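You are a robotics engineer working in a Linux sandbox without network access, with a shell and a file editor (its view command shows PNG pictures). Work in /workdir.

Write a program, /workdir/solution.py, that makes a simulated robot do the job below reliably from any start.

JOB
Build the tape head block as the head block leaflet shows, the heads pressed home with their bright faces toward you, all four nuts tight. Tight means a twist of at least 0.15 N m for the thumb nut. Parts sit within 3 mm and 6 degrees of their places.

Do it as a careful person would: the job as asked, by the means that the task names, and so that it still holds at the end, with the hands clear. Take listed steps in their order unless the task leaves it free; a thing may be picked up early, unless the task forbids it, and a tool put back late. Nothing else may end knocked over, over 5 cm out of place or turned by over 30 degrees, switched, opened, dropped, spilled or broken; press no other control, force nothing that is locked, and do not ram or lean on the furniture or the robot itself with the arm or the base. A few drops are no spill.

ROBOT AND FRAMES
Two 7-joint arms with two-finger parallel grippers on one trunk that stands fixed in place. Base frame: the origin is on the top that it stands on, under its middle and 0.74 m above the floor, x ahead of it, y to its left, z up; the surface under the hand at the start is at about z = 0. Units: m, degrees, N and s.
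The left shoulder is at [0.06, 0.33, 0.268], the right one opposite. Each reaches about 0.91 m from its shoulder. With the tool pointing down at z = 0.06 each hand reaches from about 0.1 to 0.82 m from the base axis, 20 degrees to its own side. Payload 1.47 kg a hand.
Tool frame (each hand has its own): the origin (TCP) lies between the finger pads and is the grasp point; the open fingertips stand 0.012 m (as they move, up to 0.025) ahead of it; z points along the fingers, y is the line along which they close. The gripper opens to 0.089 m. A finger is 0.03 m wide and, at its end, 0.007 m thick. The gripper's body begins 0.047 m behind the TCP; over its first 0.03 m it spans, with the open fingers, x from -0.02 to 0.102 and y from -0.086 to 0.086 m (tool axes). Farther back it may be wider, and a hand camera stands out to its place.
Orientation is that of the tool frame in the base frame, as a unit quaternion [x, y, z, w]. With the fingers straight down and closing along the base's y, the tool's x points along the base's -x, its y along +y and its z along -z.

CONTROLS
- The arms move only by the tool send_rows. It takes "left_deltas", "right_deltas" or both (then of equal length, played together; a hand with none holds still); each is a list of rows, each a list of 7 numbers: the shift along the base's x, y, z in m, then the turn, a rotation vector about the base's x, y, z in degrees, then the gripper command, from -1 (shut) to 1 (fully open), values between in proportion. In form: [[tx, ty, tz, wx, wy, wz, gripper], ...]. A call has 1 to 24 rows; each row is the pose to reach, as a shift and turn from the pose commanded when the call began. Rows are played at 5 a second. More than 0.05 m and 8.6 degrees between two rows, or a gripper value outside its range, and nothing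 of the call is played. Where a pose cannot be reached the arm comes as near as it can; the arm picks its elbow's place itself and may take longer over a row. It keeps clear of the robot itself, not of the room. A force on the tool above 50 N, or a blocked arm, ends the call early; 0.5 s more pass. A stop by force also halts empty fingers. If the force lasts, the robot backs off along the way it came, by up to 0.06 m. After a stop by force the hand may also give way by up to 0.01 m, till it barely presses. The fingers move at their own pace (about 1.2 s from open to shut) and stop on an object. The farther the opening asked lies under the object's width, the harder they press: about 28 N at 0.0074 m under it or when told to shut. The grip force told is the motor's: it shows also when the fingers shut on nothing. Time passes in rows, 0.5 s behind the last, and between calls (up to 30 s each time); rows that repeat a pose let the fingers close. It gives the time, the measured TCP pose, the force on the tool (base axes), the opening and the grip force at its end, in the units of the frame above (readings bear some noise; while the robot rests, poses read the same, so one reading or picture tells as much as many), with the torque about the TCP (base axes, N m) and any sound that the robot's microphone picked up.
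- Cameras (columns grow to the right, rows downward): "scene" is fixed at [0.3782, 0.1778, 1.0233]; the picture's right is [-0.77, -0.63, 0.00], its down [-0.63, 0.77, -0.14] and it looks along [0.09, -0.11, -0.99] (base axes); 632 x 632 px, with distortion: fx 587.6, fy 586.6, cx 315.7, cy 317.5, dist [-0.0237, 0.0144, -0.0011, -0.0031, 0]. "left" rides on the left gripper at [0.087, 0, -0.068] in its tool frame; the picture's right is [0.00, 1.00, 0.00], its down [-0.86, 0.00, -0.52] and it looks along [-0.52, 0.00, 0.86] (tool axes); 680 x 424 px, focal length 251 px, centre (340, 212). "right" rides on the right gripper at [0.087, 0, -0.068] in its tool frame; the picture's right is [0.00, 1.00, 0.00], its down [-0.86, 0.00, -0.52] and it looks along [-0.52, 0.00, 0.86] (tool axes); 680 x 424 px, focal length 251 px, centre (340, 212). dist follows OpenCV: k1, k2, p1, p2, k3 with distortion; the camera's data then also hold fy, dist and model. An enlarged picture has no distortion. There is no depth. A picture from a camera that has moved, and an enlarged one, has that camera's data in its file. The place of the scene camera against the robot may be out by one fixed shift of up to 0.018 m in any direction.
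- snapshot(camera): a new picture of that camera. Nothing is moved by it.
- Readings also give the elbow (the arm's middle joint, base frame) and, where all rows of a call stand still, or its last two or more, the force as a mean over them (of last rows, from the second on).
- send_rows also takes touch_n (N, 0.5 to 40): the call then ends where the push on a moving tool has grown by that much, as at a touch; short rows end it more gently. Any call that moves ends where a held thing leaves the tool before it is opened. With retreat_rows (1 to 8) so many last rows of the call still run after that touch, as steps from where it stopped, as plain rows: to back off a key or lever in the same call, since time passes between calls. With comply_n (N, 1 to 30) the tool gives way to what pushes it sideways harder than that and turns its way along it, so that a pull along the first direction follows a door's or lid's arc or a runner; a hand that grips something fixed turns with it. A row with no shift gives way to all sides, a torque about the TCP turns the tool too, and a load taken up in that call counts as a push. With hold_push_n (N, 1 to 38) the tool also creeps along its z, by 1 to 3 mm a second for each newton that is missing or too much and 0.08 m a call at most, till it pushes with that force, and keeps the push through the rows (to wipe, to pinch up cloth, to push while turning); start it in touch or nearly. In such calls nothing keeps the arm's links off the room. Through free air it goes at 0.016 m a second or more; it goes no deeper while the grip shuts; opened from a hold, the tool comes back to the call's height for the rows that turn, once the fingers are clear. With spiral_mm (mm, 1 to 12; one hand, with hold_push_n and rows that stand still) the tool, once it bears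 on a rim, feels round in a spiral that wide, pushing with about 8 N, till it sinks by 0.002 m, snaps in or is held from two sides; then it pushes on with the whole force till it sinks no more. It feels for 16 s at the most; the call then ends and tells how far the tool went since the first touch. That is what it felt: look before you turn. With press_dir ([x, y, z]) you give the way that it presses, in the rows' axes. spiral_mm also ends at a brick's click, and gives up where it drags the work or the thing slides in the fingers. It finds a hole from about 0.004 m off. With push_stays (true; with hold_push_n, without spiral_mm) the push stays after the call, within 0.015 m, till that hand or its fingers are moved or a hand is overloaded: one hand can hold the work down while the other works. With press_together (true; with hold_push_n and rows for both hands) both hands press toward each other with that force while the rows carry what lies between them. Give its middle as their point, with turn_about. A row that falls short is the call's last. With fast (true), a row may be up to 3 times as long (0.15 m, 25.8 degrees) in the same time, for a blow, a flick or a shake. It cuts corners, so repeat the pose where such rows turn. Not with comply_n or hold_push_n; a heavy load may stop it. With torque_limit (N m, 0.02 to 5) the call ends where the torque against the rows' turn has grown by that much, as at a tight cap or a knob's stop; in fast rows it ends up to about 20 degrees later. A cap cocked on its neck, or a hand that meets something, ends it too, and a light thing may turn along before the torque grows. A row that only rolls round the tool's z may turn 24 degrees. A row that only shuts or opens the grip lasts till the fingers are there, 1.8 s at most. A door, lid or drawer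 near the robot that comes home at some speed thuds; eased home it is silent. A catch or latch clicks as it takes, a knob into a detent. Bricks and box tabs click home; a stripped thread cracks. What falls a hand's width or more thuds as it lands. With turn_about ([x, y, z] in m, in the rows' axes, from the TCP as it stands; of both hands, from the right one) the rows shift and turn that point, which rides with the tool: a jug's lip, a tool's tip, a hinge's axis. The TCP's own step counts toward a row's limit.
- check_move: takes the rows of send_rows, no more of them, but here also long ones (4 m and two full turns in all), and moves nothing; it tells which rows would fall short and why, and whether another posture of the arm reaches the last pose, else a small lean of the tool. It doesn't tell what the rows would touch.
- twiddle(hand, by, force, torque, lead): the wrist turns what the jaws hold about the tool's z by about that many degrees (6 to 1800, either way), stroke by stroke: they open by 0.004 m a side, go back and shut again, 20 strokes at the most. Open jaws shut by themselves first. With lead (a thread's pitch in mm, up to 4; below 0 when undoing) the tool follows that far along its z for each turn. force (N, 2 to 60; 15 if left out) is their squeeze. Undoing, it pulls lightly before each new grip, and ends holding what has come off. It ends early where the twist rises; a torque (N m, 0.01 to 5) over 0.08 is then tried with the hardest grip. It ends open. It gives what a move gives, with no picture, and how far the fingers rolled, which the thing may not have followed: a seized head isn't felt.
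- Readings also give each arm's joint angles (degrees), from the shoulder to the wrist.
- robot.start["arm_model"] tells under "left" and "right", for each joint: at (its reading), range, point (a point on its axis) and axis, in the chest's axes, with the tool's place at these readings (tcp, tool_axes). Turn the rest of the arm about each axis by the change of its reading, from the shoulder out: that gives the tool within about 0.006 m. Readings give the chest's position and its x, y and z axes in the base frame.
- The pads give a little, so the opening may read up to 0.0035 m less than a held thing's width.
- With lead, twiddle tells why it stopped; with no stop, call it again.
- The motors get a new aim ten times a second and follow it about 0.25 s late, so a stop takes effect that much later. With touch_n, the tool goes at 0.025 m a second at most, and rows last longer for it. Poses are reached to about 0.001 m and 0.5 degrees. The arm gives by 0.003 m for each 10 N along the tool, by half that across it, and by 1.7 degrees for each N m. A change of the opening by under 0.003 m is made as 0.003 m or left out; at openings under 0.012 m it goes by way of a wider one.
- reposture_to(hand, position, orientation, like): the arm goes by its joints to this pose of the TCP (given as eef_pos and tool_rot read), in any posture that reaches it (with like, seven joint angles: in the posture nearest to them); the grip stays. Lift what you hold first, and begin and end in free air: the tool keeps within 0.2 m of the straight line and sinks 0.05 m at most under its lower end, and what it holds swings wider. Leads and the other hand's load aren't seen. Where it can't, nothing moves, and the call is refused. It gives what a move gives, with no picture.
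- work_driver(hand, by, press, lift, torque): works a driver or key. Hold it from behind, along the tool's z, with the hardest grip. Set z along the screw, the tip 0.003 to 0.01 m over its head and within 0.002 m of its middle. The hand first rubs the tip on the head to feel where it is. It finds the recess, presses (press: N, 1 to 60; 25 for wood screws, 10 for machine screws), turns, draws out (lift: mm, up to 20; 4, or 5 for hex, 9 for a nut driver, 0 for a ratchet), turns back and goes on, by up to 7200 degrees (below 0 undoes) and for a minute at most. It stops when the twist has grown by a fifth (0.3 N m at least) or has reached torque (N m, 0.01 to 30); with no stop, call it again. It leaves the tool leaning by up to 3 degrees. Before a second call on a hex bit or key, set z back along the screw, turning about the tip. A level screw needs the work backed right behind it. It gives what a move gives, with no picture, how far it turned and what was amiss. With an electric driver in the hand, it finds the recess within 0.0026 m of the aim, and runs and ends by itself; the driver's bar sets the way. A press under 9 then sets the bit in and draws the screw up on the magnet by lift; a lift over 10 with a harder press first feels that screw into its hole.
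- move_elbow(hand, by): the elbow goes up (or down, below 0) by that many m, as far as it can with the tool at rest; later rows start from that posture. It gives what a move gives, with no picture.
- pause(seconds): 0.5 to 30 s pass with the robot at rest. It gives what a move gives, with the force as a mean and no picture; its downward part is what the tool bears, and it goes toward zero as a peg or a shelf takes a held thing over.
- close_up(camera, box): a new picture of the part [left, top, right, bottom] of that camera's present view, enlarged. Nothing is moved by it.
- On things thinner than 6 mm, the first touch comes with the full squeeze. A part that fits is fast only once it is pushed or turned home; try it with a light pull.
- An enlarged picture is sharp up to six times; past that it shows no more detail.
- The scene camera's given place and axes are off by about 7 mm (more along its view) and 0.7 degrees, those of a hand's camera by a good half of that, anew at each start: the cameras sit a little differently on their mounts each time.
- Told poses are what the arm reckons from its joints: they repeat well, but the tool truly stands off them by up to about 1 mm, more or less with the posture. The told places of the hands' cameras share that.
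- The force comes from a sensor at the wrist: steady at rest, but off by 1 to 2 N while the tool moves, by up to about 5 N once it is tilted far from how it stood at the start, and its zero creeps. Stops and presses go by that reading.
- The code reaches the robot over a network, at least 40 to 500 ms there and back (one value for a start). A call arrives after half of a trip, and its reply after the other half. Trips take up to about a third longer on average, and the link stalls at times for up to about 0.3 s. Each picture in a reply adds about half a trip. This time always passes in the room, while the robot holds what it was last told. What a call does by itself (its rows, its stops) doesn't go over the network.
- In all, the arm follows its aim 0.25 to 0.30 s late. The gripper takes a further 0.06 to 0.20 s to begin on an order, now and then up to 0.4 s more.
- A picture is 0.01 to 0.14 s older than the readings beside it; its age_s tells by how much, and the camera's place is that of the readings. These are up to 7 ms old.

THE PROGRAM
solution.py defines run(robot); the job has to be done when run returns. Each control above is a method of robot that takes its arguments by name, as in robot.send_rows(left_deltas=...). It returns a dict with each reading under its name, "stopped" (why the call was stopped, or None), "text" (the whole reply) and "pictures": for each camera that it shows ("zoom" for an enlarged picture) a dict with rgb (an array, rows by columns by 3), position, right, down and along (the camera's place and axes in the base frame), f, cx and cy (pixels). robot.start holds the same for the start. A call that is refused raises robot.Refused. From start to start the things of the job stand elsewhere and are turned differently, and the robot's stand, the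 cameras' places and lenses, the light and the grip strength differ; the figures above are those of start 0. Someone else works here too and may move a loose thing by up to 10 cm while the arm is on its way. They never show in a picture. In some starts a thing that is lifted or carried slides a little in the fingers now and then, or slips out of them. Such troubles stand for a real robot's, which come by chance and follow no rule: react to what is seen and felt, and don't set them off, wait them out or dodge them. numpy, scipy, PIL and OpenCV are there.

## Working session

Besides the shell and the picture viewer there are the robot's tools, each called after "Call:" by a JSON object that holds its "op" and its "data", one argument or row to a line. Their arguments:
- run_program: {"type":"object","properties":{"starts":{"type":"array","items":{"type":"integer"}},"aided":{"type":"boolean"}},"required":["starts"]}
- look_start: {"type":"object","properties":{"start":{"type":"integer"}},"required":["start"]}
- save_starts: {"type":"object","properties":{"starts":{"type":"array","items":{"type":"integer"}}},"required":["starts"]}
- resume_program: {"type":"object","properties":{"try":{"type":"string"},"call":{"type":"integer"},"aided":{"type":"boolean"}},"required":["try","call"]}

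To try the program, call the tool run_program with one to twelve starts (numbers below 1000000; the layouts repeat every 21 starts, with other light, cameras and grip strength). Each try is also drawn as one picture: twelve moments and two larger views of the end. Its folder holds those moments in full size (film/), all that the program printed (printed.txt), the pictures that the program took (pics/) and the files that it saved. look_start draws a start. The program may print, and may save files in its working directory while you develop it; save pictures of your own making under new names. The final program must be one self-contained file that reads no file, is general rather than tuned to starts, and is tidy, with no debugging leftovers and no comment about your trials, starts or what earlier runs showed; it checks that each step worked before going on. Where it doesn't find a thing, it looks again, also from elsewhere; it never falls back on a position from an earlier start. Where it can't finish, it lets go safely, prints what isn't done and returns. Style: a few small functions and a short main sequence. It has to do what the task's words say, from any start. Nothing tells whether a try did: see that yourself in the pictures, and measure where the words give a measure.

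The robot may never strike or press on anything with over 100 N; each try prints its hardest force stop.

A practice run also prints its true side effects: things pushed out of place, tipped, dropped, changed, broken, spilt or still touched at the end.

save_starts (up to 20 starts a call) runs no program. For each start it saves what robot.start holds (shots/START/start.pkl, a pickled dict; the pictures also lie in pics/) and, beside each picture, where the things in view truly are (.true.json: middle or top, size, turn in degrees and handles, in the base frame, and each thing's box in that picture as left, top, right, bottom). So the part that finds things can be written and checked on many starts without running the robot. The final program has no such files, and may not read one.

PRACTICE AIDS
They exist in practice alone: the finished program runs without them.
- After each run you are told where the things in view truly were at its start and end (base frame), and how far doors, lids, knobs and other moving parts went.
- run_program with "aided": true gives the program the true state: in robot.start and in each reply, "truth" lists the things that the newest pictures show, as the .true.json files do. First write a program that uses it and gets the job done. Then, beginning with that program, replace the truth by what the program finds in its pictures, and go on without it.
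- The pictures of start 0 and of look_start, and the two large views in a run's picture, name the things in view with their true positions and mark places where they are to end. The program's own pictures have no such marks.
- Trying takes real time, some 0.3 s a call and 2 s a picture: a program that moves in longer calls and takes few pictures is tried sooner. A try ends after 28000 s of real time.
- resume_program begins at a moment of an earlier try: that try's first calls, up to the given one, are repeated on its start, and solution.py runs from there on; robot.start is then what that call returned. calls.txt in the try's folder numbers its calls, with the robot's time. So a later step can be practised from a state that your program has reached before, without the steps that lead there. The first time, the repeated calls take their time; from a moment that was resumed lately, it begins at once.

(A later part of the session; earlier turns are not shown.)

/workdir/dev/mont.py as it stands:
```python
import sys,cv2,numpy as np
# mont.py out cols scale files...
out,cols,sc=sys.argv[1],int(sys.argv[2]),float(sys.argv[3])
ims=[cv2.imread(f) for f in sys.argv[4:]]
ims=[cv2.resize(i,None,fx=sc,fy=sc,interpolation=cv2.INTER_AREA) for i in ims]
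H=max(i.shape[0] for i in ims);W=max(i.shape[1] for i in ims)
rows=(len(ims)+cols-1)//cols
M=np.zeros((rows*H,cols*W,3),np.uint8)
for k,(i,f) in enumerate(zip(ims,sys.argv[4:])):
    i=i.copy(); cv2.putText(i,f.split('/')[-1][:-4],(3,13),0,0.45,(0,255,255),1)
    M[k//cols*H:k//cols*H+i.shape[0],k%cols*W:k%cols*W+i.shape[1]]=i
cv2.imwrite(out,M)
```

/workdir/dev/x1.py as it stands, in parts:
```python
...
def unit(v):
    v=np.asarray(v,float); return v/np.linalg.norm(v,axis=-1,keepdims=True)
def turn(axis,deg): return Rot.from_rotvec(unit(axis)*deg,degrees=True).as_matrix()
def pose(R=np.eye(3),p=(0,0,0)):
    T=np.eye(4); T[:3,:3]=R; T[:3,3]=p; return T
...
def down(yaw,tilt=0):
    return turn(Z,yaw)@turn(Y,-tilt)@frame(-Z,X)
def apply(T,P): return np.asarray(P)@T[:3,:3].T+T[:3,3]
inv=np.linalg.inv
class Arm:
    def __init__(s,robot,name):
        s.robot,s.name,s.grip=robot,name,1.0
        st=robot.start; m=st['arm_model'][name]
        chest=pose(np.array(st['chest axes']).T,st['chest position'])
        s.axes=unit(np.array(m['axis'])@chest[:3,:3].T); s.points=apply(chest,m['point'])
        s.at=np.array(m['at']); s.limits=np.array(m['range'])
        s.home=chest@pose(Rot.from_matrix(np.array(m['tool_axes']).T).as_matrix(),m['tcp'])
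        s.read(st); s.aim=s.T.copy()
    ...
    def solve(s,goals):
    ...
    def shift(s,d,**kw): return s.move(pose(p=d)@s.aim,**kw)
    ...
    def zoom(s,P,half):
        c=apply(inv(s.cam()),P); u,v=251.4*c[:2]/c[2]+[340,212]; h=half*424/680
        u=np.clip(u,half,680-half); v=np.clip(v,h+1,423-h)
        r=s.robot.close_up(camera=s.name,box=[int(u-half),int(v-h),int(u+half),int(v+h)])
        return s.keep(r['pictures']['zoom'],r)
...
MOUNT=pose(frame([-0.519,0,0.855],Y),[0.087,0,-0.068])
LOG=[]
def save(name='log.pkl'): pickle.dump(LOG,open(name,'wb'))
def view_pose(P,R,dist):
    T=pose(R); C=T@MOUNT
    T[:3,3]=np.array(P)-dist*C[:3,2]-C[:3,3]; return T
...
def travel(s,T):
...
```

View /tmp/a.png

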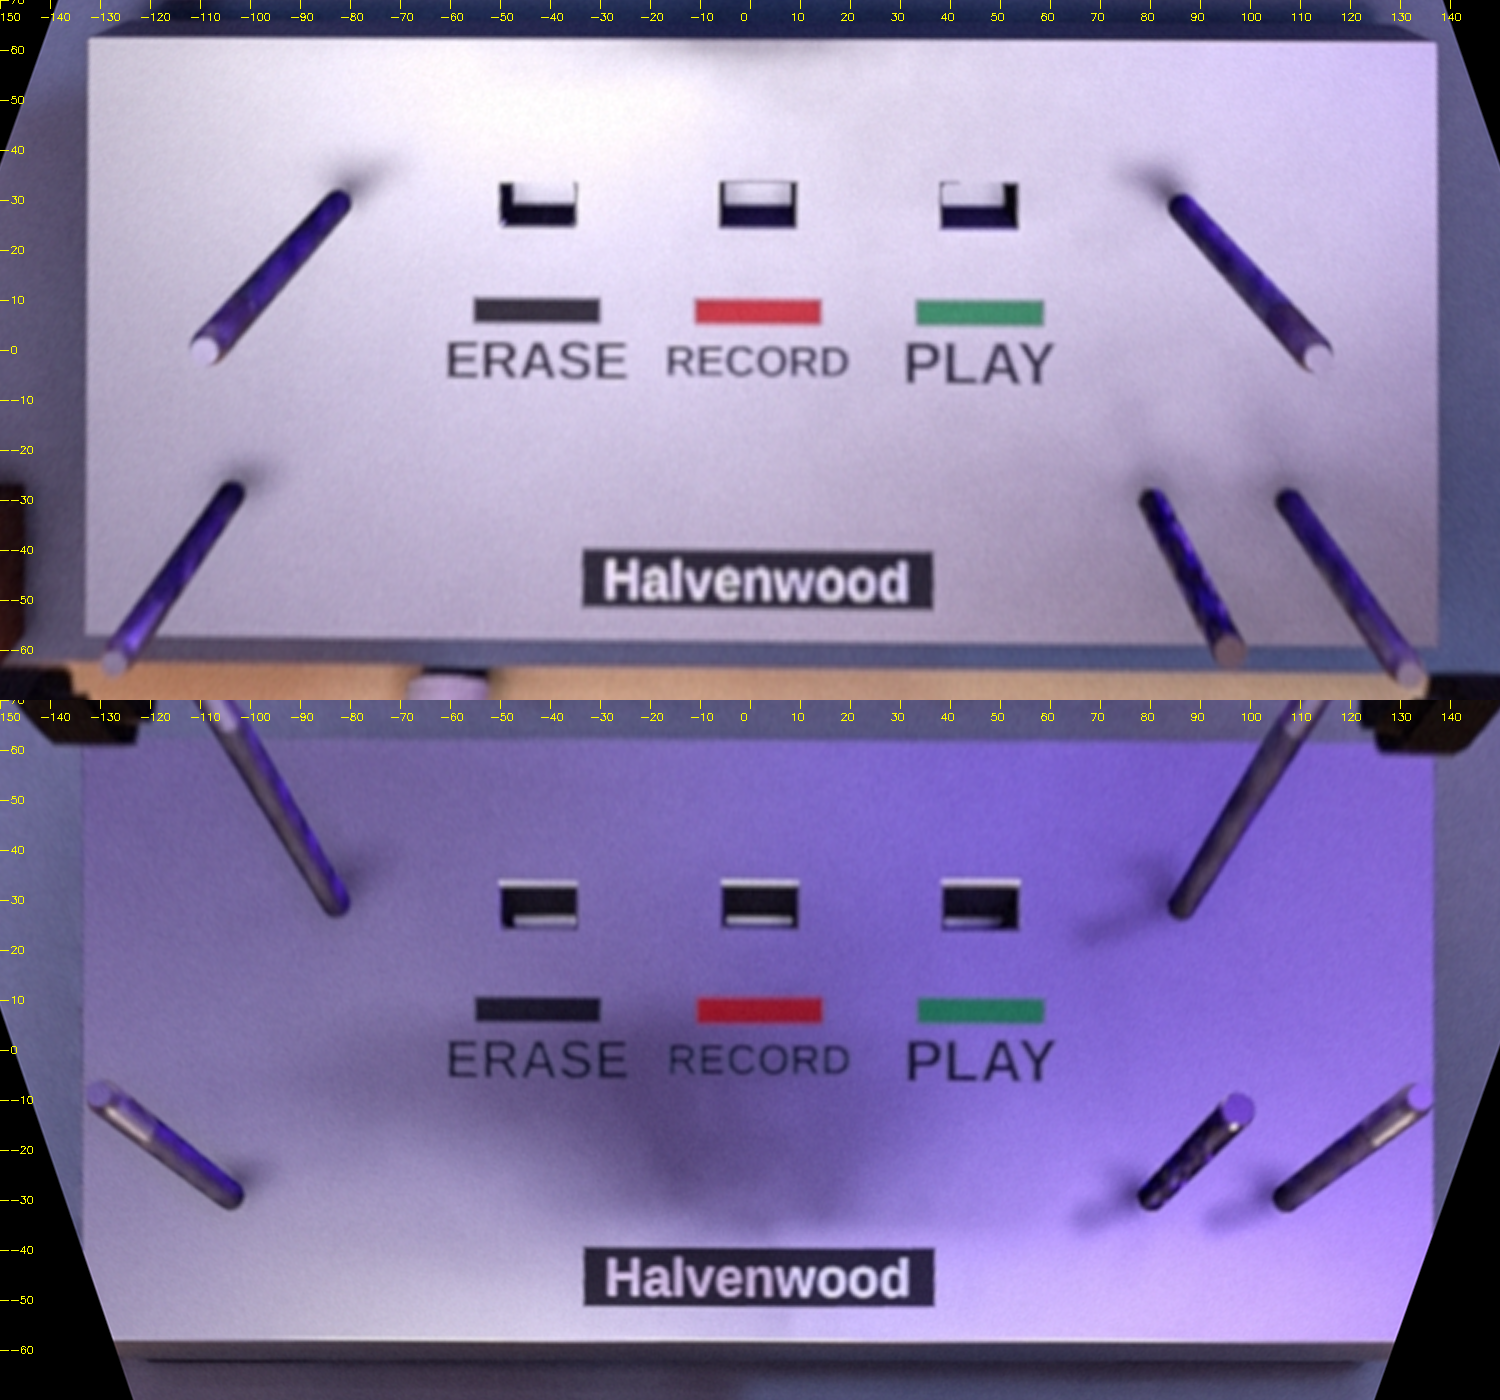

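```bash
cd /workdir/dev && cat > v1.py <<'E'
from x1 import *
MM=1e-3
def nudge(x): return pose(Rot.from_rotvec(x[3:6]).as_matrix(),x[:3])
def ring(r,n=48,x=0,y=0):
    a=np.arange(n)*2*np.pi/n; return np.column_stack([x+r*np.cos(a),y+r*np.sin(a)])
def rect(w,d,x=0,y=0): return np.array([(-1,-1),(1,-1),(1,1),(-1,1)])*(w/2,d/2)+(x,y)
class Shape:
    def __init__(s,step=2.0): s.step=step; s.rows=[]; s.solids=[]
    def edge(s,a,b,na,nb,sharp=True):
        n=max(1,round(np.linalg.norm(b-a)/s.step))
        s.rows+=[[*(a+(b-a)*(i+.5)/n)*MM,*unit(b-a),*na,*nb,sharp] for i in range(n)]
        s.E=np.array(s.rows)
    def mark(s,outline,z,up=1,T=np.eye(4)):
        P=apply(T,np.column_stack([outline,np.full(len(outline),z)])); n=up*T[:3,2]
        for a,b in zip(P,np.roll(P,-1,0)): s.edge(a,b,n,n)
        return s
    def prism(s,outline,z0,z1):
        P=np.column_stack([outline,np.zeros(len(outline))]); Q=np.roll(P,-1,0); N=unit(np.cross(Q-P,Z))
        for a,b,n,m in zip(P,Q,N,np.roll(N,1,0)):
            s.edge(a+z1*Z,b+z1*Z,n,Z); s.edge(a+z0*Z,b+z0*Z,n,-Z); s.edge(a+z0*Z,a+z1*Z,n,m,n@m<0.85)
        s.solids.append((np.vstack([N,Z,-Z]),np.r_[(N*P).sum(1),z1,-z0]*MM))
        return s
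    def hides(s,P,eye):
        hit=np.zeros(len(P),bool)
        for N,d in s.solids:
            a=(eye-P)@N.T+1e-12; t=(d-2e-4-P@N.T)/a
            hit|=np.where(a<0,t,0).max(1,initial=0)<np.where(a>0,t,1).min(1)
        return hit
    def seen(s,eye):
        E=s.E; v=eye-E[:,:3]; a=(E[:,6:9]*v).sum(1)>0; b=(E[:,9:12]*v).sum(1)>0
        E=E[np.where(E[:,12]>0,a|b,a^b)]
        return E[~s.hides(E[:,:3],eye)]
class View:
    def __init__(s,pic,fix=np.eye(4)):
        s.told=pose(Rot.from_matrix(np.column_stack([pic['right'],pic['down'],pic['along']])).as_matrix(),pic['position'])
        s.C=s.told@fix; s.f=pic['f']; s.c=np.array([pic['cx'],pic['cy']])-0.5; s.rgb=pic['rgb']
        s.img=cv2.GaussianBlur(pic['rgb'].astype(np.float32),(0,0),0.8)
    def project(s,P,C=None):
        C=s.C if C is None else C
        c=(P-C[:3,3])@C[:3,:3]; return s.f*c[...,:2]/c[...,2:]+s.c
    def sample(s,uv):
        uv=uv.astype(np.float32); return cv2.remap(s.img,uv[...,0],uv[...,1],cv2.INTER_LINEAR,borderMode=cv2.BORDER_REPLICATE)
    def inside(s,uv,m=3): return (uv>m).all(-1)&(uv<np.array(s.rgb.shape[1::-1])-1-m).all(-1)
    def outline(s,shape,T):
        E=shape.seen(apply(inv(T),s.C[:3,3])); uv=s.project(apply(T,E[:,:3])); t=unit(s.project(apply(T,E[:,:3]+1e-4*E[:,3:6]))-uv)
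        k=s.inside(uv); return E[k],uv[k],t[k]
    def match(s,shape,T,reach):
        E,uv,t=s.outline(shape,T); n=t[:,::-1]*[-1,1]
        if not len(E): return E,uv,n,np.zeros(0)
        px=max(2.0,reach*s.f/np.linalg.norm(T[:3,3]-s.C[:3,3])); k=np.arange(-int(px)-2,int(px)+3)
        prof=sum(s.sample(uv[:,None]+k[:,None]*n[:,None]+a*t[:,None]) for a in(-2,0,2))/3
        g=np.linalg.norm(prof[:,2:]-prof[:,:-2],axis=2); level=(prof[:,2:]+prof[:,:-2]).mean(2)/2
        peak=(g[:,1:-1]>=g[:,:-2])&(g[:,1:-1]>g[:,2:])
        q=peak*np.tanh(g/(6+0.1*level))[:,1:-1]*np.exp(-0.7*(k[2:-2]/px)**2)
        i=q.argmax(1); r=np.arange(len(i)); a,b,c=g[r,i],g[r,i+1],g[r,i+2]
        off=k[i+2]+0.5*(a-c)/np.minimum(a-2*b+c,-1e-6)*(q[r,i]>0)
        return E,uv+off[:,None]*n,n,q[r,i]
    def draw(s,items):
        im=np.ascontiguousarray(s.rgb[...,::-1])
        for shape,T in items:
            for u in s.outline(shape,T)[1]: cv2.circle(im,tuple(np.round(u*16).astype(int)),10,(0,255,0),-1,cv2.LINE_AA,4)
        return im
def settle(residual,n,prior,scale):
    """Robust Gauss-Newton step."""
    r0,w=residual(np.zeros(n)); J=np.column_stack([(residual(1e-5*e)[0]-r0)/1e-5 for e in np.eye(n)])
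    x=np.zeros(n)
    for _ in range(5):
        ww=w/(1+((r0+J@x)/scale)**2)**2
        x=-np.linalg.solve(J.T@(J*ww[:,None])+np.diag(np.broadcast_to(prior,n)**-2.0),J.T@(ww*r0))
    return x,r0+J@x,ww
def plate_shape(g):
    s=Shape(3.0).prism(rect(g['w'],g['d']),-12,0)
    for i in(-1,0,1):
        s.mark(rect(g['bw'],g['bd'],i*g['pitch'],g['by']),g['bz'])
    s.mark(rect(g['lw'],g['ld'],0,g['ly']),g['bz'])
    return s
E
cat > cal1.py <<'E'
from v1 import *
log=pickle.load(open('../runs/008_start1/log.pkl','rb'))[:18]
V=[View(l['pic']) for l in log[1::2]]
fix=nudge(np.load('d008.npy')); T=pose(turn(Z,180),[0.4634,-0.007,0.0285])
g=dict(w=270,d=120,bw=25,bd=5,pitch=44,by=5.7,lw=70,ld=11.5,ly=-47.5,bz=0)
keys=['bw','bd','pitch','by','lw','ld','ly','bz']
for reach in (2,2,1,1,.5,.5,.5):
    S=plate_shape(g); 
    for v in V: v.C=v.told@fix
    M=[v.match(S,T,reach*MM) for v in V]
    idx=[np.array([np.abs(S.E[:,:12]-e[:12]).sum(1).argmin() for e in m[0]]) for m in M]
    Es=[plate_shape({**g,k:g[k]+0.01}).E for k in keys]
    def res(x):
        P=S.E[:,:3]+sum((E[:,:3]-S.E[:,:3])*x[12+i]/1e-5 for i,E in enumerate(Es))
        return np.concatenate([((v.project(apply(T@nudge(x[6:]),P[i]),v.C@nudge(x))-m[1])*m[2]).sum(1) for v,m,i in zip(V,M,idx)]),np.concatenate([m[3]*(m[0][:,2]>-1e-3) for m in M])
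    x,r,w=settle(res,12+len(keys),0.05,max(1,reach))
    fix=fix@nudge(x); T=T@nudge(x[6:])
    for i,k in enumerate(keys): g[k]+=x[12+i]*1e3
    print(np.median(abs(r)),fix[:3,3],Rot.from_matrix(fix[:3,:3]).as_rotvec(degrees=True),T[:3,3],Rot.from_matrix(T[:3,:3]).as_euler('xyz',degrees=True))
print({k:round(float(v),2) for k,v in g.items()})
pickle.dump((fix,T),open('fix008.pkl','wb'))
S=plate_shape(g)
for v in V:
    v.C=v.told@fix; Ti=T.copy()
    for reach in (1,.5,.5):
        m=v.match(S,Ti,reach*MM)
        x,r,w=settle(lambda x:(((v.project(apply(Ti@nudge(x),m[0][:,:3]))-m[1])*m[2]).sum(1),m[3]*(m[0][:,2]>-1e-3)),6,0.05,1); Ti=Ti@nudge(x)
    print(np.median(abs(r)).round(2),(Ti-T)[:3,3]*1e3,Rot.from_matrix(Ti[:3,:3]@T[:3,:3].T).as_rotvec(degrees=True))
E
python3 cal1.py; python3 - <<'E'
import pickle,sys; sys.path.insert(0,'/workdir/dev')
from v1 import *
for s in range(6):
    d=pickle.load(open(f'/workdir/shots/{s}/start.pkl','rb'))
    for a in('left','right'):
        T=pose(Rot.from_quat(d[a+'_tool_rot']).as_matrix(),d[a+'_eef_pos']); M=inv(T)@View(d['pictures'][a]).told
        print(s,a,M[:3,3],M[:3,2],end=' | ')
    print()
E
```

```text
0.22439450673000305 [0.     0.0032 0.0101] [0.2057 0.0185 0.1008] [ 0.4634 -0.0068  0.029 ] [  -0.1556   -0.1844 -179.9275]
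0.19782686521954726 [0.0001 0.0032 0.0101] [0.2132 0.0058 0.1034] [ 0.4634 -0.0068  0.029 ] [  -0.1555   -0.1856 -179.9347]
0.16697065295939928 [0.0001 0.0032 0.01  ] [ 0.206  -0.0021  0.0968] [ 0.4634 -0.0068  0.0291] [  -0.096    -0.1902 -179.9354]
0.16419134308245864 [0.0001 0.0032 0.01  ] [ 0.2057 -0.0038  0.0963] [ 0.4634 -0.0068  0.0291] [  -0.0855   -0.1914 -179.9359]
0.16406957303847067 [0.0001 0.0032 0.0099] [ 0.2056 -0.003   0.0937] [ 0.4634 -0.0068  0.0291] [  -0.0817   -0.1917 -179.9333]
0.1619723450065925 [0.0001 0.0032 0.0099] [ 0.2057 -0.0028  0.0931] [ 0.4634 -0.0068  0.0291] [  -0.0811   -0.1916 -179.9325]
0.16166141184570434 [0.0001 0.0032 0.0099] [ 0.2058 -0.0026  0.0928] [ 0.4634 -0.0068  0.0291] [  -0.0815   -0.1917 -179.9322]
{'w': 270.0, 'd': 120.0, 'bw': 25.17, 'bd': 4.89, 'pitch': 44.18, 'by': 5.82, 'lw': 69.74, 'ld': 11.5, 'ly': -47.4, 'bz': 0.55}
0.06 [-0.0434 -0.3692 -0.0147] [ 0.0291 -0.0295  0.0134]
0.05 [-0.1945  0.077   0.0981] [-0.1901  0.0187 -0.0398]
0.06 [ 0.1732 -0.006   0.1248] [-0.0589  0.0752 -0.0016]
0.05 [-0.0717  0.322  -0.2948] [-0.0945 -0.0543  0.0107]
0.04 [-0.0052 -0.0501 -0.021 ] [-0.0545 -0.0183 -0.0212]
0.18 [-0.0421 -0.11   -0.0501] [-0.0751  0.0345 -0.0108]
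0.07 [0.1276 0.0543 0.175 ] [ 0.0058 -0.1189  0.046 ]
0.07 [ 0.0243  0.0078 -0.0534] [ 0.1077 -0.0479 -0.0035]
0.06 [-0.0489  0.0699 -0.1998] [ 0.1637 -0.0335  0.0128]
0 left [ 0.0879 -0.0004 -0.0673] [-0.5183  0.0007  0.8552] | 0 right [ 0.0866  0.0007 -0.0679] [-0.5181  0.0001  0.8553] | 
1 left [ 0.0871 -0.0013 -0.0669] [-0.5175 -0.      0.8557] | 1 right [ 0.0872  0.0003 -0.068 ] [-0.5162 -0.0004  0.8565] | 
2 left [ 0.0855 -0.0005 -0.0673] [-0.5176  0.0018  0.8556] | 2 right [ 0.087  -0.0006 -0.0681] [-0.5168  0.0022  0.8561] | 
3 left [ 0.0853 -0.0004 -0.0672] [-0.5167 -0.0018  0.8562] | 3 right [ 0.0868 -0.0005 -0.0681] [-0.5177 -0.0004  0.8556] | 
4 left [ 0.0864 -0.001  -0.0676] [-0.5154  0.0015  0.857 ] | 4 right [ 0.0871 -0.0001 -0.0677] [-0.5164  0.0018  0.8563] | 
5 left [ 0.0859  0.0014 -0.0672] [-0.5162 -0.0011  0.8565] | 5 right [ 0.0858 -0.0005 -0.0678] [-0.5166 -0.0006  0.8562] | 
```

```bash
cd /workdir/dev && python3 - <<'E'
from v1 import *
for run in('008','009'):
  log=pickle.load(open(f'../runs/{run}_start1/log.pkl','rb'))
  for l in log:
    M=inv(l['T'])@View(l['pic']).told
    print(l['arm'],l['T'][:3,3],(M[:3,3]*1e3).round(1),Rot.from_matrix(MOUNT[:3,:3].T@M[:3,:3]).as_rotvec(degrees=True).round(2),l['pic']['position'],l['q'].round(0)) if l['pic']['f']>300 or run=='008' and l['q'][0]>43 else 0
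E
```

```text
left [ 0.4649 -0.0481  0.1755] [ 87.7   0.4 -67.5] [ 0.08 -0.11  0.09] [ 0.4647 -0.1356  0.2432] [ 42.  19.   2. 102.  -0.  60. -47.]
left [0.4583 0.0023 0.1818] [ 87.2   1.9 -66.9] [-0.02 -0.1   0.14] [ 0.499  -0.0403  0.2746] [ 41.   0.  -2. 132.   4.  28.  -9.]
left [ 0.5075 -0.0046  0.1753] [ 86.2   1.5 -67.6] [ 0.17 -0.11  0.13] [ 0.594  -0.0057  0.2426] [ 38.  20.  -1. 100.   1.  60.  36.]
left [ 0.4297 -0.0046  0.2278] [ 86.2   1.2 -66.8] [-0.05 -0.11  0.01] [ 0.4709 -0.0055  0.3288] [ 49.  -6.  -0. 131. -36.  40.  74.]
left [ 0.4297 -0.0046  0.2278] [ 86.5   1.2 -66.7] [-0.09 -0.12 -0.02] [ 0.4712 -0.0055  0.3288] [ 49.  -6.  -0. 131. -36.  40.  74.]
left [0.477  0.0067 0.181 ] [ 85.3   0.2 -67.2] [ 0.11 -0.02  0.06] [0.5282 0.058  0.2619] [ 44.  13.  -3. 109. -11.  58.  92.]
left [0.477  0.0067 0.181 ] [ 85.3   0.3 -67.2] [ 0.13 -0.03  0.14] [0.5282 0.0579 0.2619] [ 44.  13.  -3. 109. -11.  58.  92.]
left [0.4651 0.028  0.1583] [ 85.    0.  -67.1] [ 0.09 -0.14  0.06] [0.4651 0.1126 0.2259] [ 37.  11.  -1. 115.  -0.  54. 127.]
left [ 0.465  -0.0408  0.1778] [ 85.2  -0.2 -67.9] [ 0.17 -0.04  0.04] [ 0.465  -0.0008  0.2792] [ 52.  38.  -2.  72. -17.  94. 143.]
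left [ 0.465  -0.0408  0.1778] [ 85.3  -0.2 -67.8] [ 0.19 -0.05  0.05] [ 0.465  -0.0007  0.2791] [ 52.  38.  -2.  72. -17.  94. 143.]
left [ 0.4343 -0.035   0.1762] [ 87.2  -1.  -66.8] [ 0.19  0.11 -0.06] [ 0.3732 -0.0975  0.2427] [ 40.  13.   5. 110.  -2.  57. -90.]
left [ 0.3969 -0.0174  0.2187] [ 86.8  -1.4 -67.3] [ 0.17  0.17 -0.16] [ 0.3116 -0.0334  0.286 ] [  38.    3.    8.  115.   -1.   62. -124.]
left [ 0.1153 -0.0011  0.127 ] [ 87.1   1.  -67.3] [0.06 0.09 0.04] [ 0.1816 -0.058   0.194 ] [ 78. -17.   3. 152.   1.  45.  40.]
left [0.1186 0.0161 0.1269] [ 85.8   1.3 -67.4] [ 0.12 -0.03 -0.01] [0.1996 0.0446 0.1943] [ 76. -21.   3. 156.   2.  45.  98.]
right [ 0.4497 -0.0195  0.2996] [ 87.1  -1.  -68.2] [ 0.15  0.18 -0.18] [ 0.449  -0.0252  0.4101] [  63.  -12.  -39.  130.   59.   50. -103.]
right [ 0.4497 -0.0195  0.2996] [ 87.1  -1.  -68.2] [ 0.15  0.18 -0.18] [ 0.449  -0.0252  0.4101] [  63.  -12.  -39.  130.   59.   50. -103.]
right [ 0.4497 -0.0195  0.2996] [ 87.1  -1.  -68.2] [ 0.15  0.18 -0.18] [ 0.449  -0.0252  0.4101] [  63.  -12.  -39.  130.   59.   50. -103.]
right [ 0.4497 -0.0195  0.2996] [ 87.1  -1.  -68.2] [ 0.15  0.18 -0.18] [ 0.449  -0.0252  0.4101] [  63.  -12.  -39.  130.   59.   50. -103.]
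right [ 0.4497 -0.0195  0.2996] [ 87.1  -1.  -68.2] [ 0.15  0.18 -0.18] [ 0.449  -0.0252  0.4101] [  63.  -12.  -39.  130.   59.   50. -103.]
right [ 0.4497 -0.0195  0.2996] [ 87.1  -1.  -68.2] [ 0.15  0.18 -0.18] [ 0.449  -0.0252  0.4101] [  63.  -12.  -39.  130.   59.   50. -103.]
right [ 0.4497 -0.0195  0.2996] [ 87.1  -1.  -68.2] [ 0.15  0.18 -0.18] [ 0.449  -0.0252  0.4101] [  63.  -12.  -39.  130.   59.   50. -103.]
left [ 0.5185 -0.1895  0.1245] [ 86.8   0.6 -67.2] [ 0.11  0.03 -0.07] [ 0.5388 -0.2263  0.2259] [ 40.  34.   9. 100.   6.  18. -19.]
left [0.5422 0.0745 0.1253] [ 87.3   0.7 -66.7] [0.05 0.02 0.02] [ 0.5855 -0.0011  0.1922] [ 26.  21.   2. 108.  -0.  52. -32.]
left [0.5423 0.1038 0.1252] [ 84.9   0.5 -67.1] [ 0.17 -0.12  0.04] [0.585  0.1773 0.1922] [ 41.  19. -18. 111.   8.  51.  80.]
left [ 0.2835 -0.1217  0.1289] [ 87.3   0.2 -67.3] [ 0.04  0.21 -0.09] [ 0.3264 -0.1976  0.1964] [ 54.  13.  10. 118.  -3.  49.   6.]
left [ 0.2839 -0.0922  0.1287] [ 85.2   0.3 -67.3] [ 0.14 -0.04 -0.  ] [ 0.3267 -0.0184  0.1959] [ 62.   9.   0. 124.   0.  48. 122.]
left [ 0.2549 -0.056   0.1249] [ 87.7   0.7 -67.5] [ 0.13  0.04 -0.12] [ 0.2983 -0.1324  0.1922] [ 54.   2.   9. 134.  -0.  45.   3.]
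left [ 0.2552 -0.027   0.1248] [ 85.4   0.8 -67.4] [ 0.06 -0.07  0.14] [0.2981 0.0467 0.1923] [ 50.  -3.  11. 139.   1.  44. 121.]
left [ 0.7152 -0.1207  0.1252] [ 86.1   1.2 -67.1] [ 0.08  0.04 -0.06] [ 0.7348 -0.1332  0.2319] [ 30.  51.   5.  76. -22.  14.  21.]
left [0.213  0.0308 0.1248] [ 87.6   0.7 -67.3] [0.08 0.06 0.01] [ 0.2562 -0.0452  0.1923] [ 36. -19.  28. 152.  12.  45.  -6.]
left [0.2138 0.0597 0.1246] [ 85.    0.4 -67.4] [ 0.13 -0.07 -0.  ] [0.2565 0.1333 0.1919] [ 16. -30.  45. 156.  28.  50.  99.]
left [ 0.4739 -0.139   0.1297] [ 87.7   1.5 -67.3] [ 0.17 -0.03  0.01] [ 0.5168 -0.2158  0.1967] [ 26.  40.  30.  83. -21.  64.   1.]
left [ 0.4737 -0.1105  0.1303] [ 85.2  -0.  -67. ] [ 0.17 -0.09 -0.03] [ 0.5158 -0.0365  0.1974] [ 40.  32.   8.  90.  -5.  59. 110.]
left [0.6497 0.0546 0.1253] [ 86.2   1.4 -67. ] [ 0.09  0.04 -0.02] [0.6688 0.0419 0.2321] [ 14.  27.  11. 119.  -4.  -6.  -4.]
left [0.7516 0.0976 0.1249] [ 86.5   1.2 -67.2] [ 0.1   0.02 -0.03] [0.7712 0.0848 0.2319] [  2.  40.  18.  98.  -5.   5. -14.]
left [0.7482 0.0376 0.126 ] [ 86.4   0.9 -66.6] [ 0.05 -0.08 -0.12] [0.7684 0.0254 0.2325] [12. 42. 12. 93. -5.  6. -7.]
left [ 0.2116 -0.1443  0.1252] [ 87.5   0.8 -67.1] [0.16 0.03 0.08] [ 0.255  -0.2206  0.192 ] [ 42.  15.  32. 119. -10.  49.  20.]
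left [ 0.211  -0.1156  0.1251] [ 85.3   0.6 -67.2] [ 0.12 -0.08 -0.07] [ 0.2541 -0.0421  0.1924] [ 52.   8.  20. 125.  -4.  47. 134.]
```

```bash
cd /workdir/dev && sed -e "s/^fix=nudge(np.load('d008.npy'))/for v,l in zip(V,log[1::2]):\n    R=v.told[:3,:3]@MOUNT[:3,:3].T; v.told[:3,3]=l['T'][:3,3]+R@MOUNT[:3,3]\nfix=nudge(np.load('d008.npy'))/; s/0.4634,-0.007,0.0285/0.4637,-0.0055,0.029/; s/fix008/fix008b/" cal1.py > cal2.py && python3 cal2.py | tail -11
```

```text
0.3390026588318731 [-0.0005  0.0029  0.0117] [ 0.2116  0.1196 -0.027 ] [ 0.4637 -0.0056  0.0285] [  -0.1626   -0.1437 -179.7576]
{'w': 270.0, 'd': 120.0, 'bw': 25.18, 'bd': 4.87, 'pitch': 44.15, 'by': 5.77, 'lw': 69.62, 'ld': 11.48, 'ly': -47.38, 'bz': 0.71}
0.11 [-0.1159 -0.1537 -0.4656] [-0.0606  0.0629  0.0065]
0.07 [ 0.1837  0.4396 -0.2393] [-0.1836  0.1547 -0.0727]
0.07 [-0.1968  0.0629 -0.3416] [-0.133   0.1409 -0.0138]
0.05 [-0.2019  0.0614 -0.1512] [-0.1105 -0.0118 -0.0417]
0.05 [ 0.2128 -0.4171  0.0267] [-0.2087 -0.0105 -0.0443]
0.16 [-0.212  -0.0964 -0.1365] [-0.171   0.0388 -0.0206]
0.06 [0.0223 0.0886 0.1236] [-0.0243 -0.1904 -0.0061]
0.1 [-0.1078  0.0454  0.247 ] [ 0.112   0.0034 -0.0214]
0.06 [-0.001  -0.1111 -0.3715] [ 0.1992 -0.0024  0.0017]
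```

```bash
cd /workdir/dev && cat x1.py > ../solution.py; cat >> ../solution.py <<'E'
def run(robot):
    L=Arm(robot,'left'); Rr=Arm(robot,'right')
    def look(c,yaw,tilt,d=0.2,half=57,zmin=0.125):
        T=view_pose(c,down(yaw,tilt),d); T[2,3]=max(T[2,3],zmin)
        while L.solve([T])[1][0]>1e-4: T[:3,3]+=0.02*np.array([-0.9,0.4,0])
        L.travel(T); L.zoom(c,half)
    try:
        L.travel(pose(down(0),[0.45,0.25,0.2]))
        Rr.shift([0,0,0.42-Rr.T[2,3]])
        Rr.travel(pose(down(90,100),[0.45,-0.05,0.2]))
        for yaw,g in ((0,1),(-90,1),(-90,-0.3)):
            L.grip=g
            L.travel(pose(down(yaw),[0.45,0.25,0.2])); L.shift([0,0,0],hold=6)
            Rr.zoom([0.45,0.25,0.33],260); LOG[-1]['other']=(L.T.copy(),L.width)
        L.grip=1
        Rr.travel(pose(down(90,0),[0.4,-0.1,0.35]))
        Rr.travel(pose(down(0),[0.25,-0.36,0.42]))
        for yaw in (-120,-30,90): look([0.465,-0.005,0.03],yaw,0,0.24,170)
        for c in ([0.549,-0.032,0.06],[0.57,0.026,0.05],[0.36,0.026,0.05],[0.381,-0.032,0.06]): look(c,90,-20,0.2,57,0.12)
        look([0.509,-0.032,0.028],90,20,0.15,57,0.12)
        for yaw,tilt in ((90,-25),(0,0),(-90,0),(-170,-15)): look([0.645,0.056,0.03],yaw,tilt,0.16,57,0.11)
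        look([0.7,0.056,0.02],-30,30,0.25,120)
        look([0.748,-0.151,0.018],120,-20,0.25,57)
        look([0.465,-0.125,0.027],90,-10,0.25,150)
        look([0.465,-0.125,0.027],-90,0,0.22,150)
        for yaw,tilt in ((0,0),(70,0),(-70,0)): look([0.115,-0.066,0.024],yaw,tilt,0.17,57)
        look([0.1,-0.03,0.024],0,-15,0.4,340)
        look([0.465,-0.06,0.01],90,20,0.55,340)
        look([0.465,-0.06,0.01],90,-20,0.55,340)
    finally:
        save()
E
```

```text
(no output)
```

Call:
{"op": "run_program", "data": {
  "starts": [3]
}}

```text
start 3: the program crashed; ended at 108 s after 58 calls; force stops 0; side effects: none; picture: runs/010_start3/film.png
truly, at the start (base frame, m): hum shield middle [0.115, -0.066, 0.024], turned -145.0 degrees; tape guide middle [0.57, -0.192, 0.026], turned -175.0 degrees; nylon collar middle [0.802, 0.022, 0.016], turned -97.0 degrees; tape guide middle [0.479, -0.179, 0.026], turned 83.0 degrees; nylon collar middle [0.263, -0.041, 0.016], turned 19.0 degrees; idler roller middle [0.748, -0.151, 0.018], turned -124.0 degrees; pinch roller middle [0.205, 0.045, 0.018], turned 180.0 degrees; head cover middle [0.465, -0.125, 0.027], turned 180.0 degrees; erase head middle [0.645, 0.056, 0.029], turned 180.0 degrees; record head middle [0.817, -0.036, 0.021], turned 87.0 degrees; play head middle [0.771, -0.044, 0.021], turned 5.0 degrees; thumb nut middle [0.69, -0.012, 0.017], turned 59.0 degrees; thumb nut middle [0.197, -0.088, 0.017], turned 70.0 degrees; thumb nut middle [0.665, -0.174, 0.017], turned -9.0 degrees; thumb nut middle [0.337, -0.182, 0.017], turned -134.0 degrees; head block leaflet middle [0.481, -0.338, 0.133], turned 179.0 degrees
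truly, at the end (base frame, m): hum shield middle [0.115, -0.066, 0.024], turned -145.0 degrees; tape guide middle [0.57, -0.192, 0.026], turned -175.0 degrees; nylon collar middle [0.802, 0.022, 0.016], turned -97.0 degrees; tape guide middle [0.479, -0.179, 0.026], turned 83.0 degrees; nylon collar middle [0.263, -0.041, 0.016], turned 19.0 degrees; idler roller middle [0.748, -0.151, 0.018], turned -124.0 degrees; pinch roller middle [0.205, 0.045, 0.018], turned 180.0 degrees; head cover middle [0.465, -0.125, 0.027], turned 180.0 degrees; erase head middle [0.645, 0.056, 0.029], turned 180.0 degrees; record head middle [0.817, -0.036, 0.021], turned 87.0 degrees; play head middle [0.771, -0.044, 0.021], turned 5.0 degrees; thumb nut middle [0.69, -0.012, 0.017], turned 59.0 degrees; thumb nut middle [0.197, -0.088, 0.017], turned 70.0 degrees; thumb nut middle [0.665, -0.174, 0.017], turned -9.0 degrees; thumb nut middle [0.337, -0.182, 0.017], turned -134.0 degrees; head block plate middle [0.465, -0.005, 0.045], turned 180.0 degrees
None
travel [ 46.  43.   0.  72. -14.  80. 141.] [0.] [ 53.   43.2 -10.3  72.3  -7.1  79.2 136.9] [0.0003 0.0002 0.0006] 58.7 None
travel [16. 35.  0. 92. 32. 50. 86.] [0.] [14.8 34.7  2.  92.1 30.7 50.1 87. ] [-0.0004 -0.0013  0.0005] 61.5 None
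travel [25. 40.  0. 79.  0. 61. 25.] [0.] [21.  40.5  6.1 79.  -4.8 60.8 27.9] [-0.0004 -0.0002  0.    ] 65.1 None
travel [ 25.  41.   0.  78.   0.  61. -65.] [0.] [  9.3  42.8  22.2  78.1 -17.   62.2 -56.2] [ 0.0002  0.0004 -0.0001] 68.7 None
travel [  28.   31.    0.   98.  -14.   40. -132.] [0.] [   1.8   35.4   31.8   96.6  -38.3   46.1 -117.7] [-0.0007  0.0001  0.0007] 72.3 None
travel [ 23.  24.   0. 108.  11.  19. -17.] [0.] [  9.   24.2  14.1 108.4  -2.6  18.3  -7.3] [-0.0002  0.0007  0.0001] 77.3 None
travel [ 30.  53.   0.  58.  13.  52. 143.] [0.] [ 36.5  53.6 -12.9  57.7  25.   53.8 138. ] [-0.      0.0003  0.0012] 83.7 None
travel [ 41.  16.   0. 109.  10.  48. 125.] [0.] [ 50.4  16.3  -9.8 109.4  13.9  48.5 122.5] [-0.0011  0.0004  0.0002] 86.2 None
travel [ 50.  35.   0.  81.   0.  64. -40.] [0.] [ 38.5  36.1  15.7  81.2 -10.1  64.  -34.3] [-0.0004  0.0006  0.0006] 92.9 None
travel [ 82.  -4.   0. 140.   0.  44.  82.] [0.] [ 58.9  -5.   23.1 140.6   2.6  44.   80.2] [-0.0006  0.0012  0.0001] 96.5 None
travel [ 82.  -5.   0. 141.   0.  44. 152.] [0.] [ 54.1  -5.3  27.8 140.7   3.6  44.  149.4] [0.0002 0.0002 0.0001] 99.5 None
travel [ 82.  -4.   0. 140.   0.  44.  12.] [0.] [ 59.1  -4.5  22.9 140.    2.2  44.2  10.4] [0.0002 0.0001 0.0003] 104.5 None
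travel [ 51.  -2.   0. 114.  12.  78.  48.] [0.] [ 42.   -2.4   9.2 113.8  12.3  78.3  47.6] [-0.0003  0.0002  0.001 ] 107.8 None
Traceback (most recent call last):
  File "solution.py", line 137, in run
    look([0.1,-0.03,0.024],0,-15,0.4,340)
    ~~~~^^^^^^^^^^^^^^^^^^^^^^^^^^^^^^^^^
  File "solution.py", line 116, in look
    L.travel(T); L.zoom(c,half)
                 ~~~~~~^^^^^^^^
  File "solution.py", line 76, in zoom
    r=s.robot.close_up(camera=s.name,box=[int(u-half),int(v-h),int(u+half),int(v+h)])
Refused: -1 is not a number from 0 to 424
```

```bash
cd /workdir; d=$(ls -d runs/* | tail -1); python3 dev/mont.py /tmp/a.png 3 0.7 $(ls $d/pics/*zoom.png | tail -n +7);  python3 dev/mont.py /tmp/b.png 2 1 $(ls $d/pics/*zoom.png | head -3)
```

```text
(no output)
```

View /tmp/a.png

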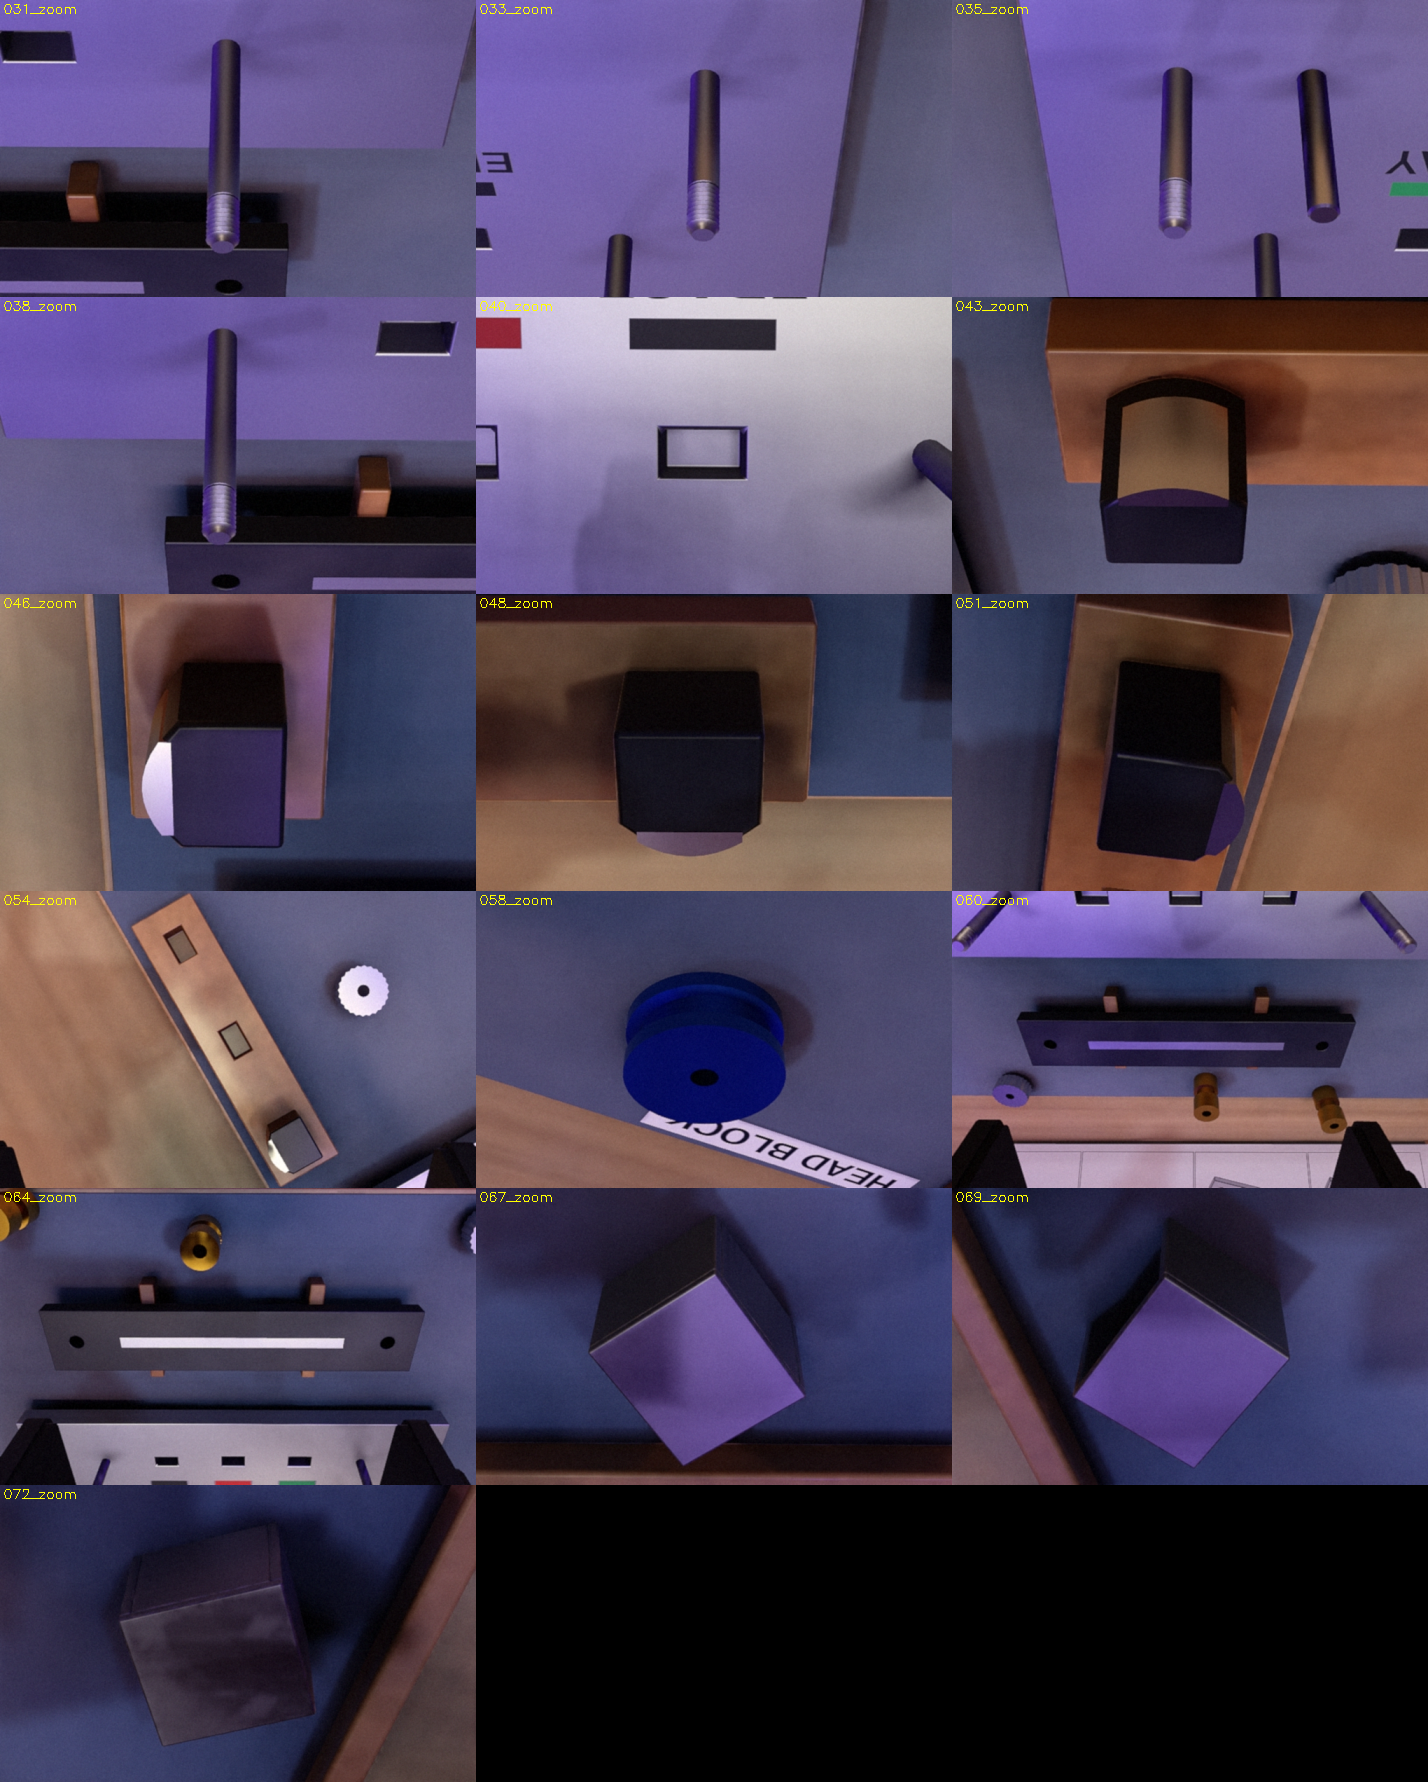

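```bash
cd /workdir/dev && cat > grip0.py <<'E'
from v1 import *
log=pickle.load(open('../runs/010_start3/log.pkl','rb'))
ims=[]
for i,l in enumerate(log[:3]):
    v=View(l['pic']); T,w=l['other']; print(w)
    a=(np.arange(460)-230)*0.0006; z=0.04-np.arange(640)[::-1]*0.0006
    A,Zz=np.meshgrid(a,z); P=np.stack([A,0*A,Zz],-1) if i==0 else np.stack([0*A,A,Zz],-1)
    im=(255*(v.sample(v.project(apply(T,P)))[...,::-1]/255)**0.5).astype(np.uint8).copy()
    for k in range(-120,121,20): x=int(230+k/0.6); cv2.line(im,(x,630),(x,640),(0,255,255)); cv2.putText(im,str(k),(x-12,625),0,.35,(0,255,255))
    for k in range(-340,41,20): y=int(639-(40-k)/0.6); cv2.line(im,(0,y),(8,y),(0,255,255)); cv2.putText(im,str(k),(10,y+3),0,.35,(0,255,255))
    ims.append(im)
cv2.imwrite('/tmp/b.png',np.hstack(ims))
E
python3 grip0.py
```

```text
0.0888
0.0888
0.0308
```

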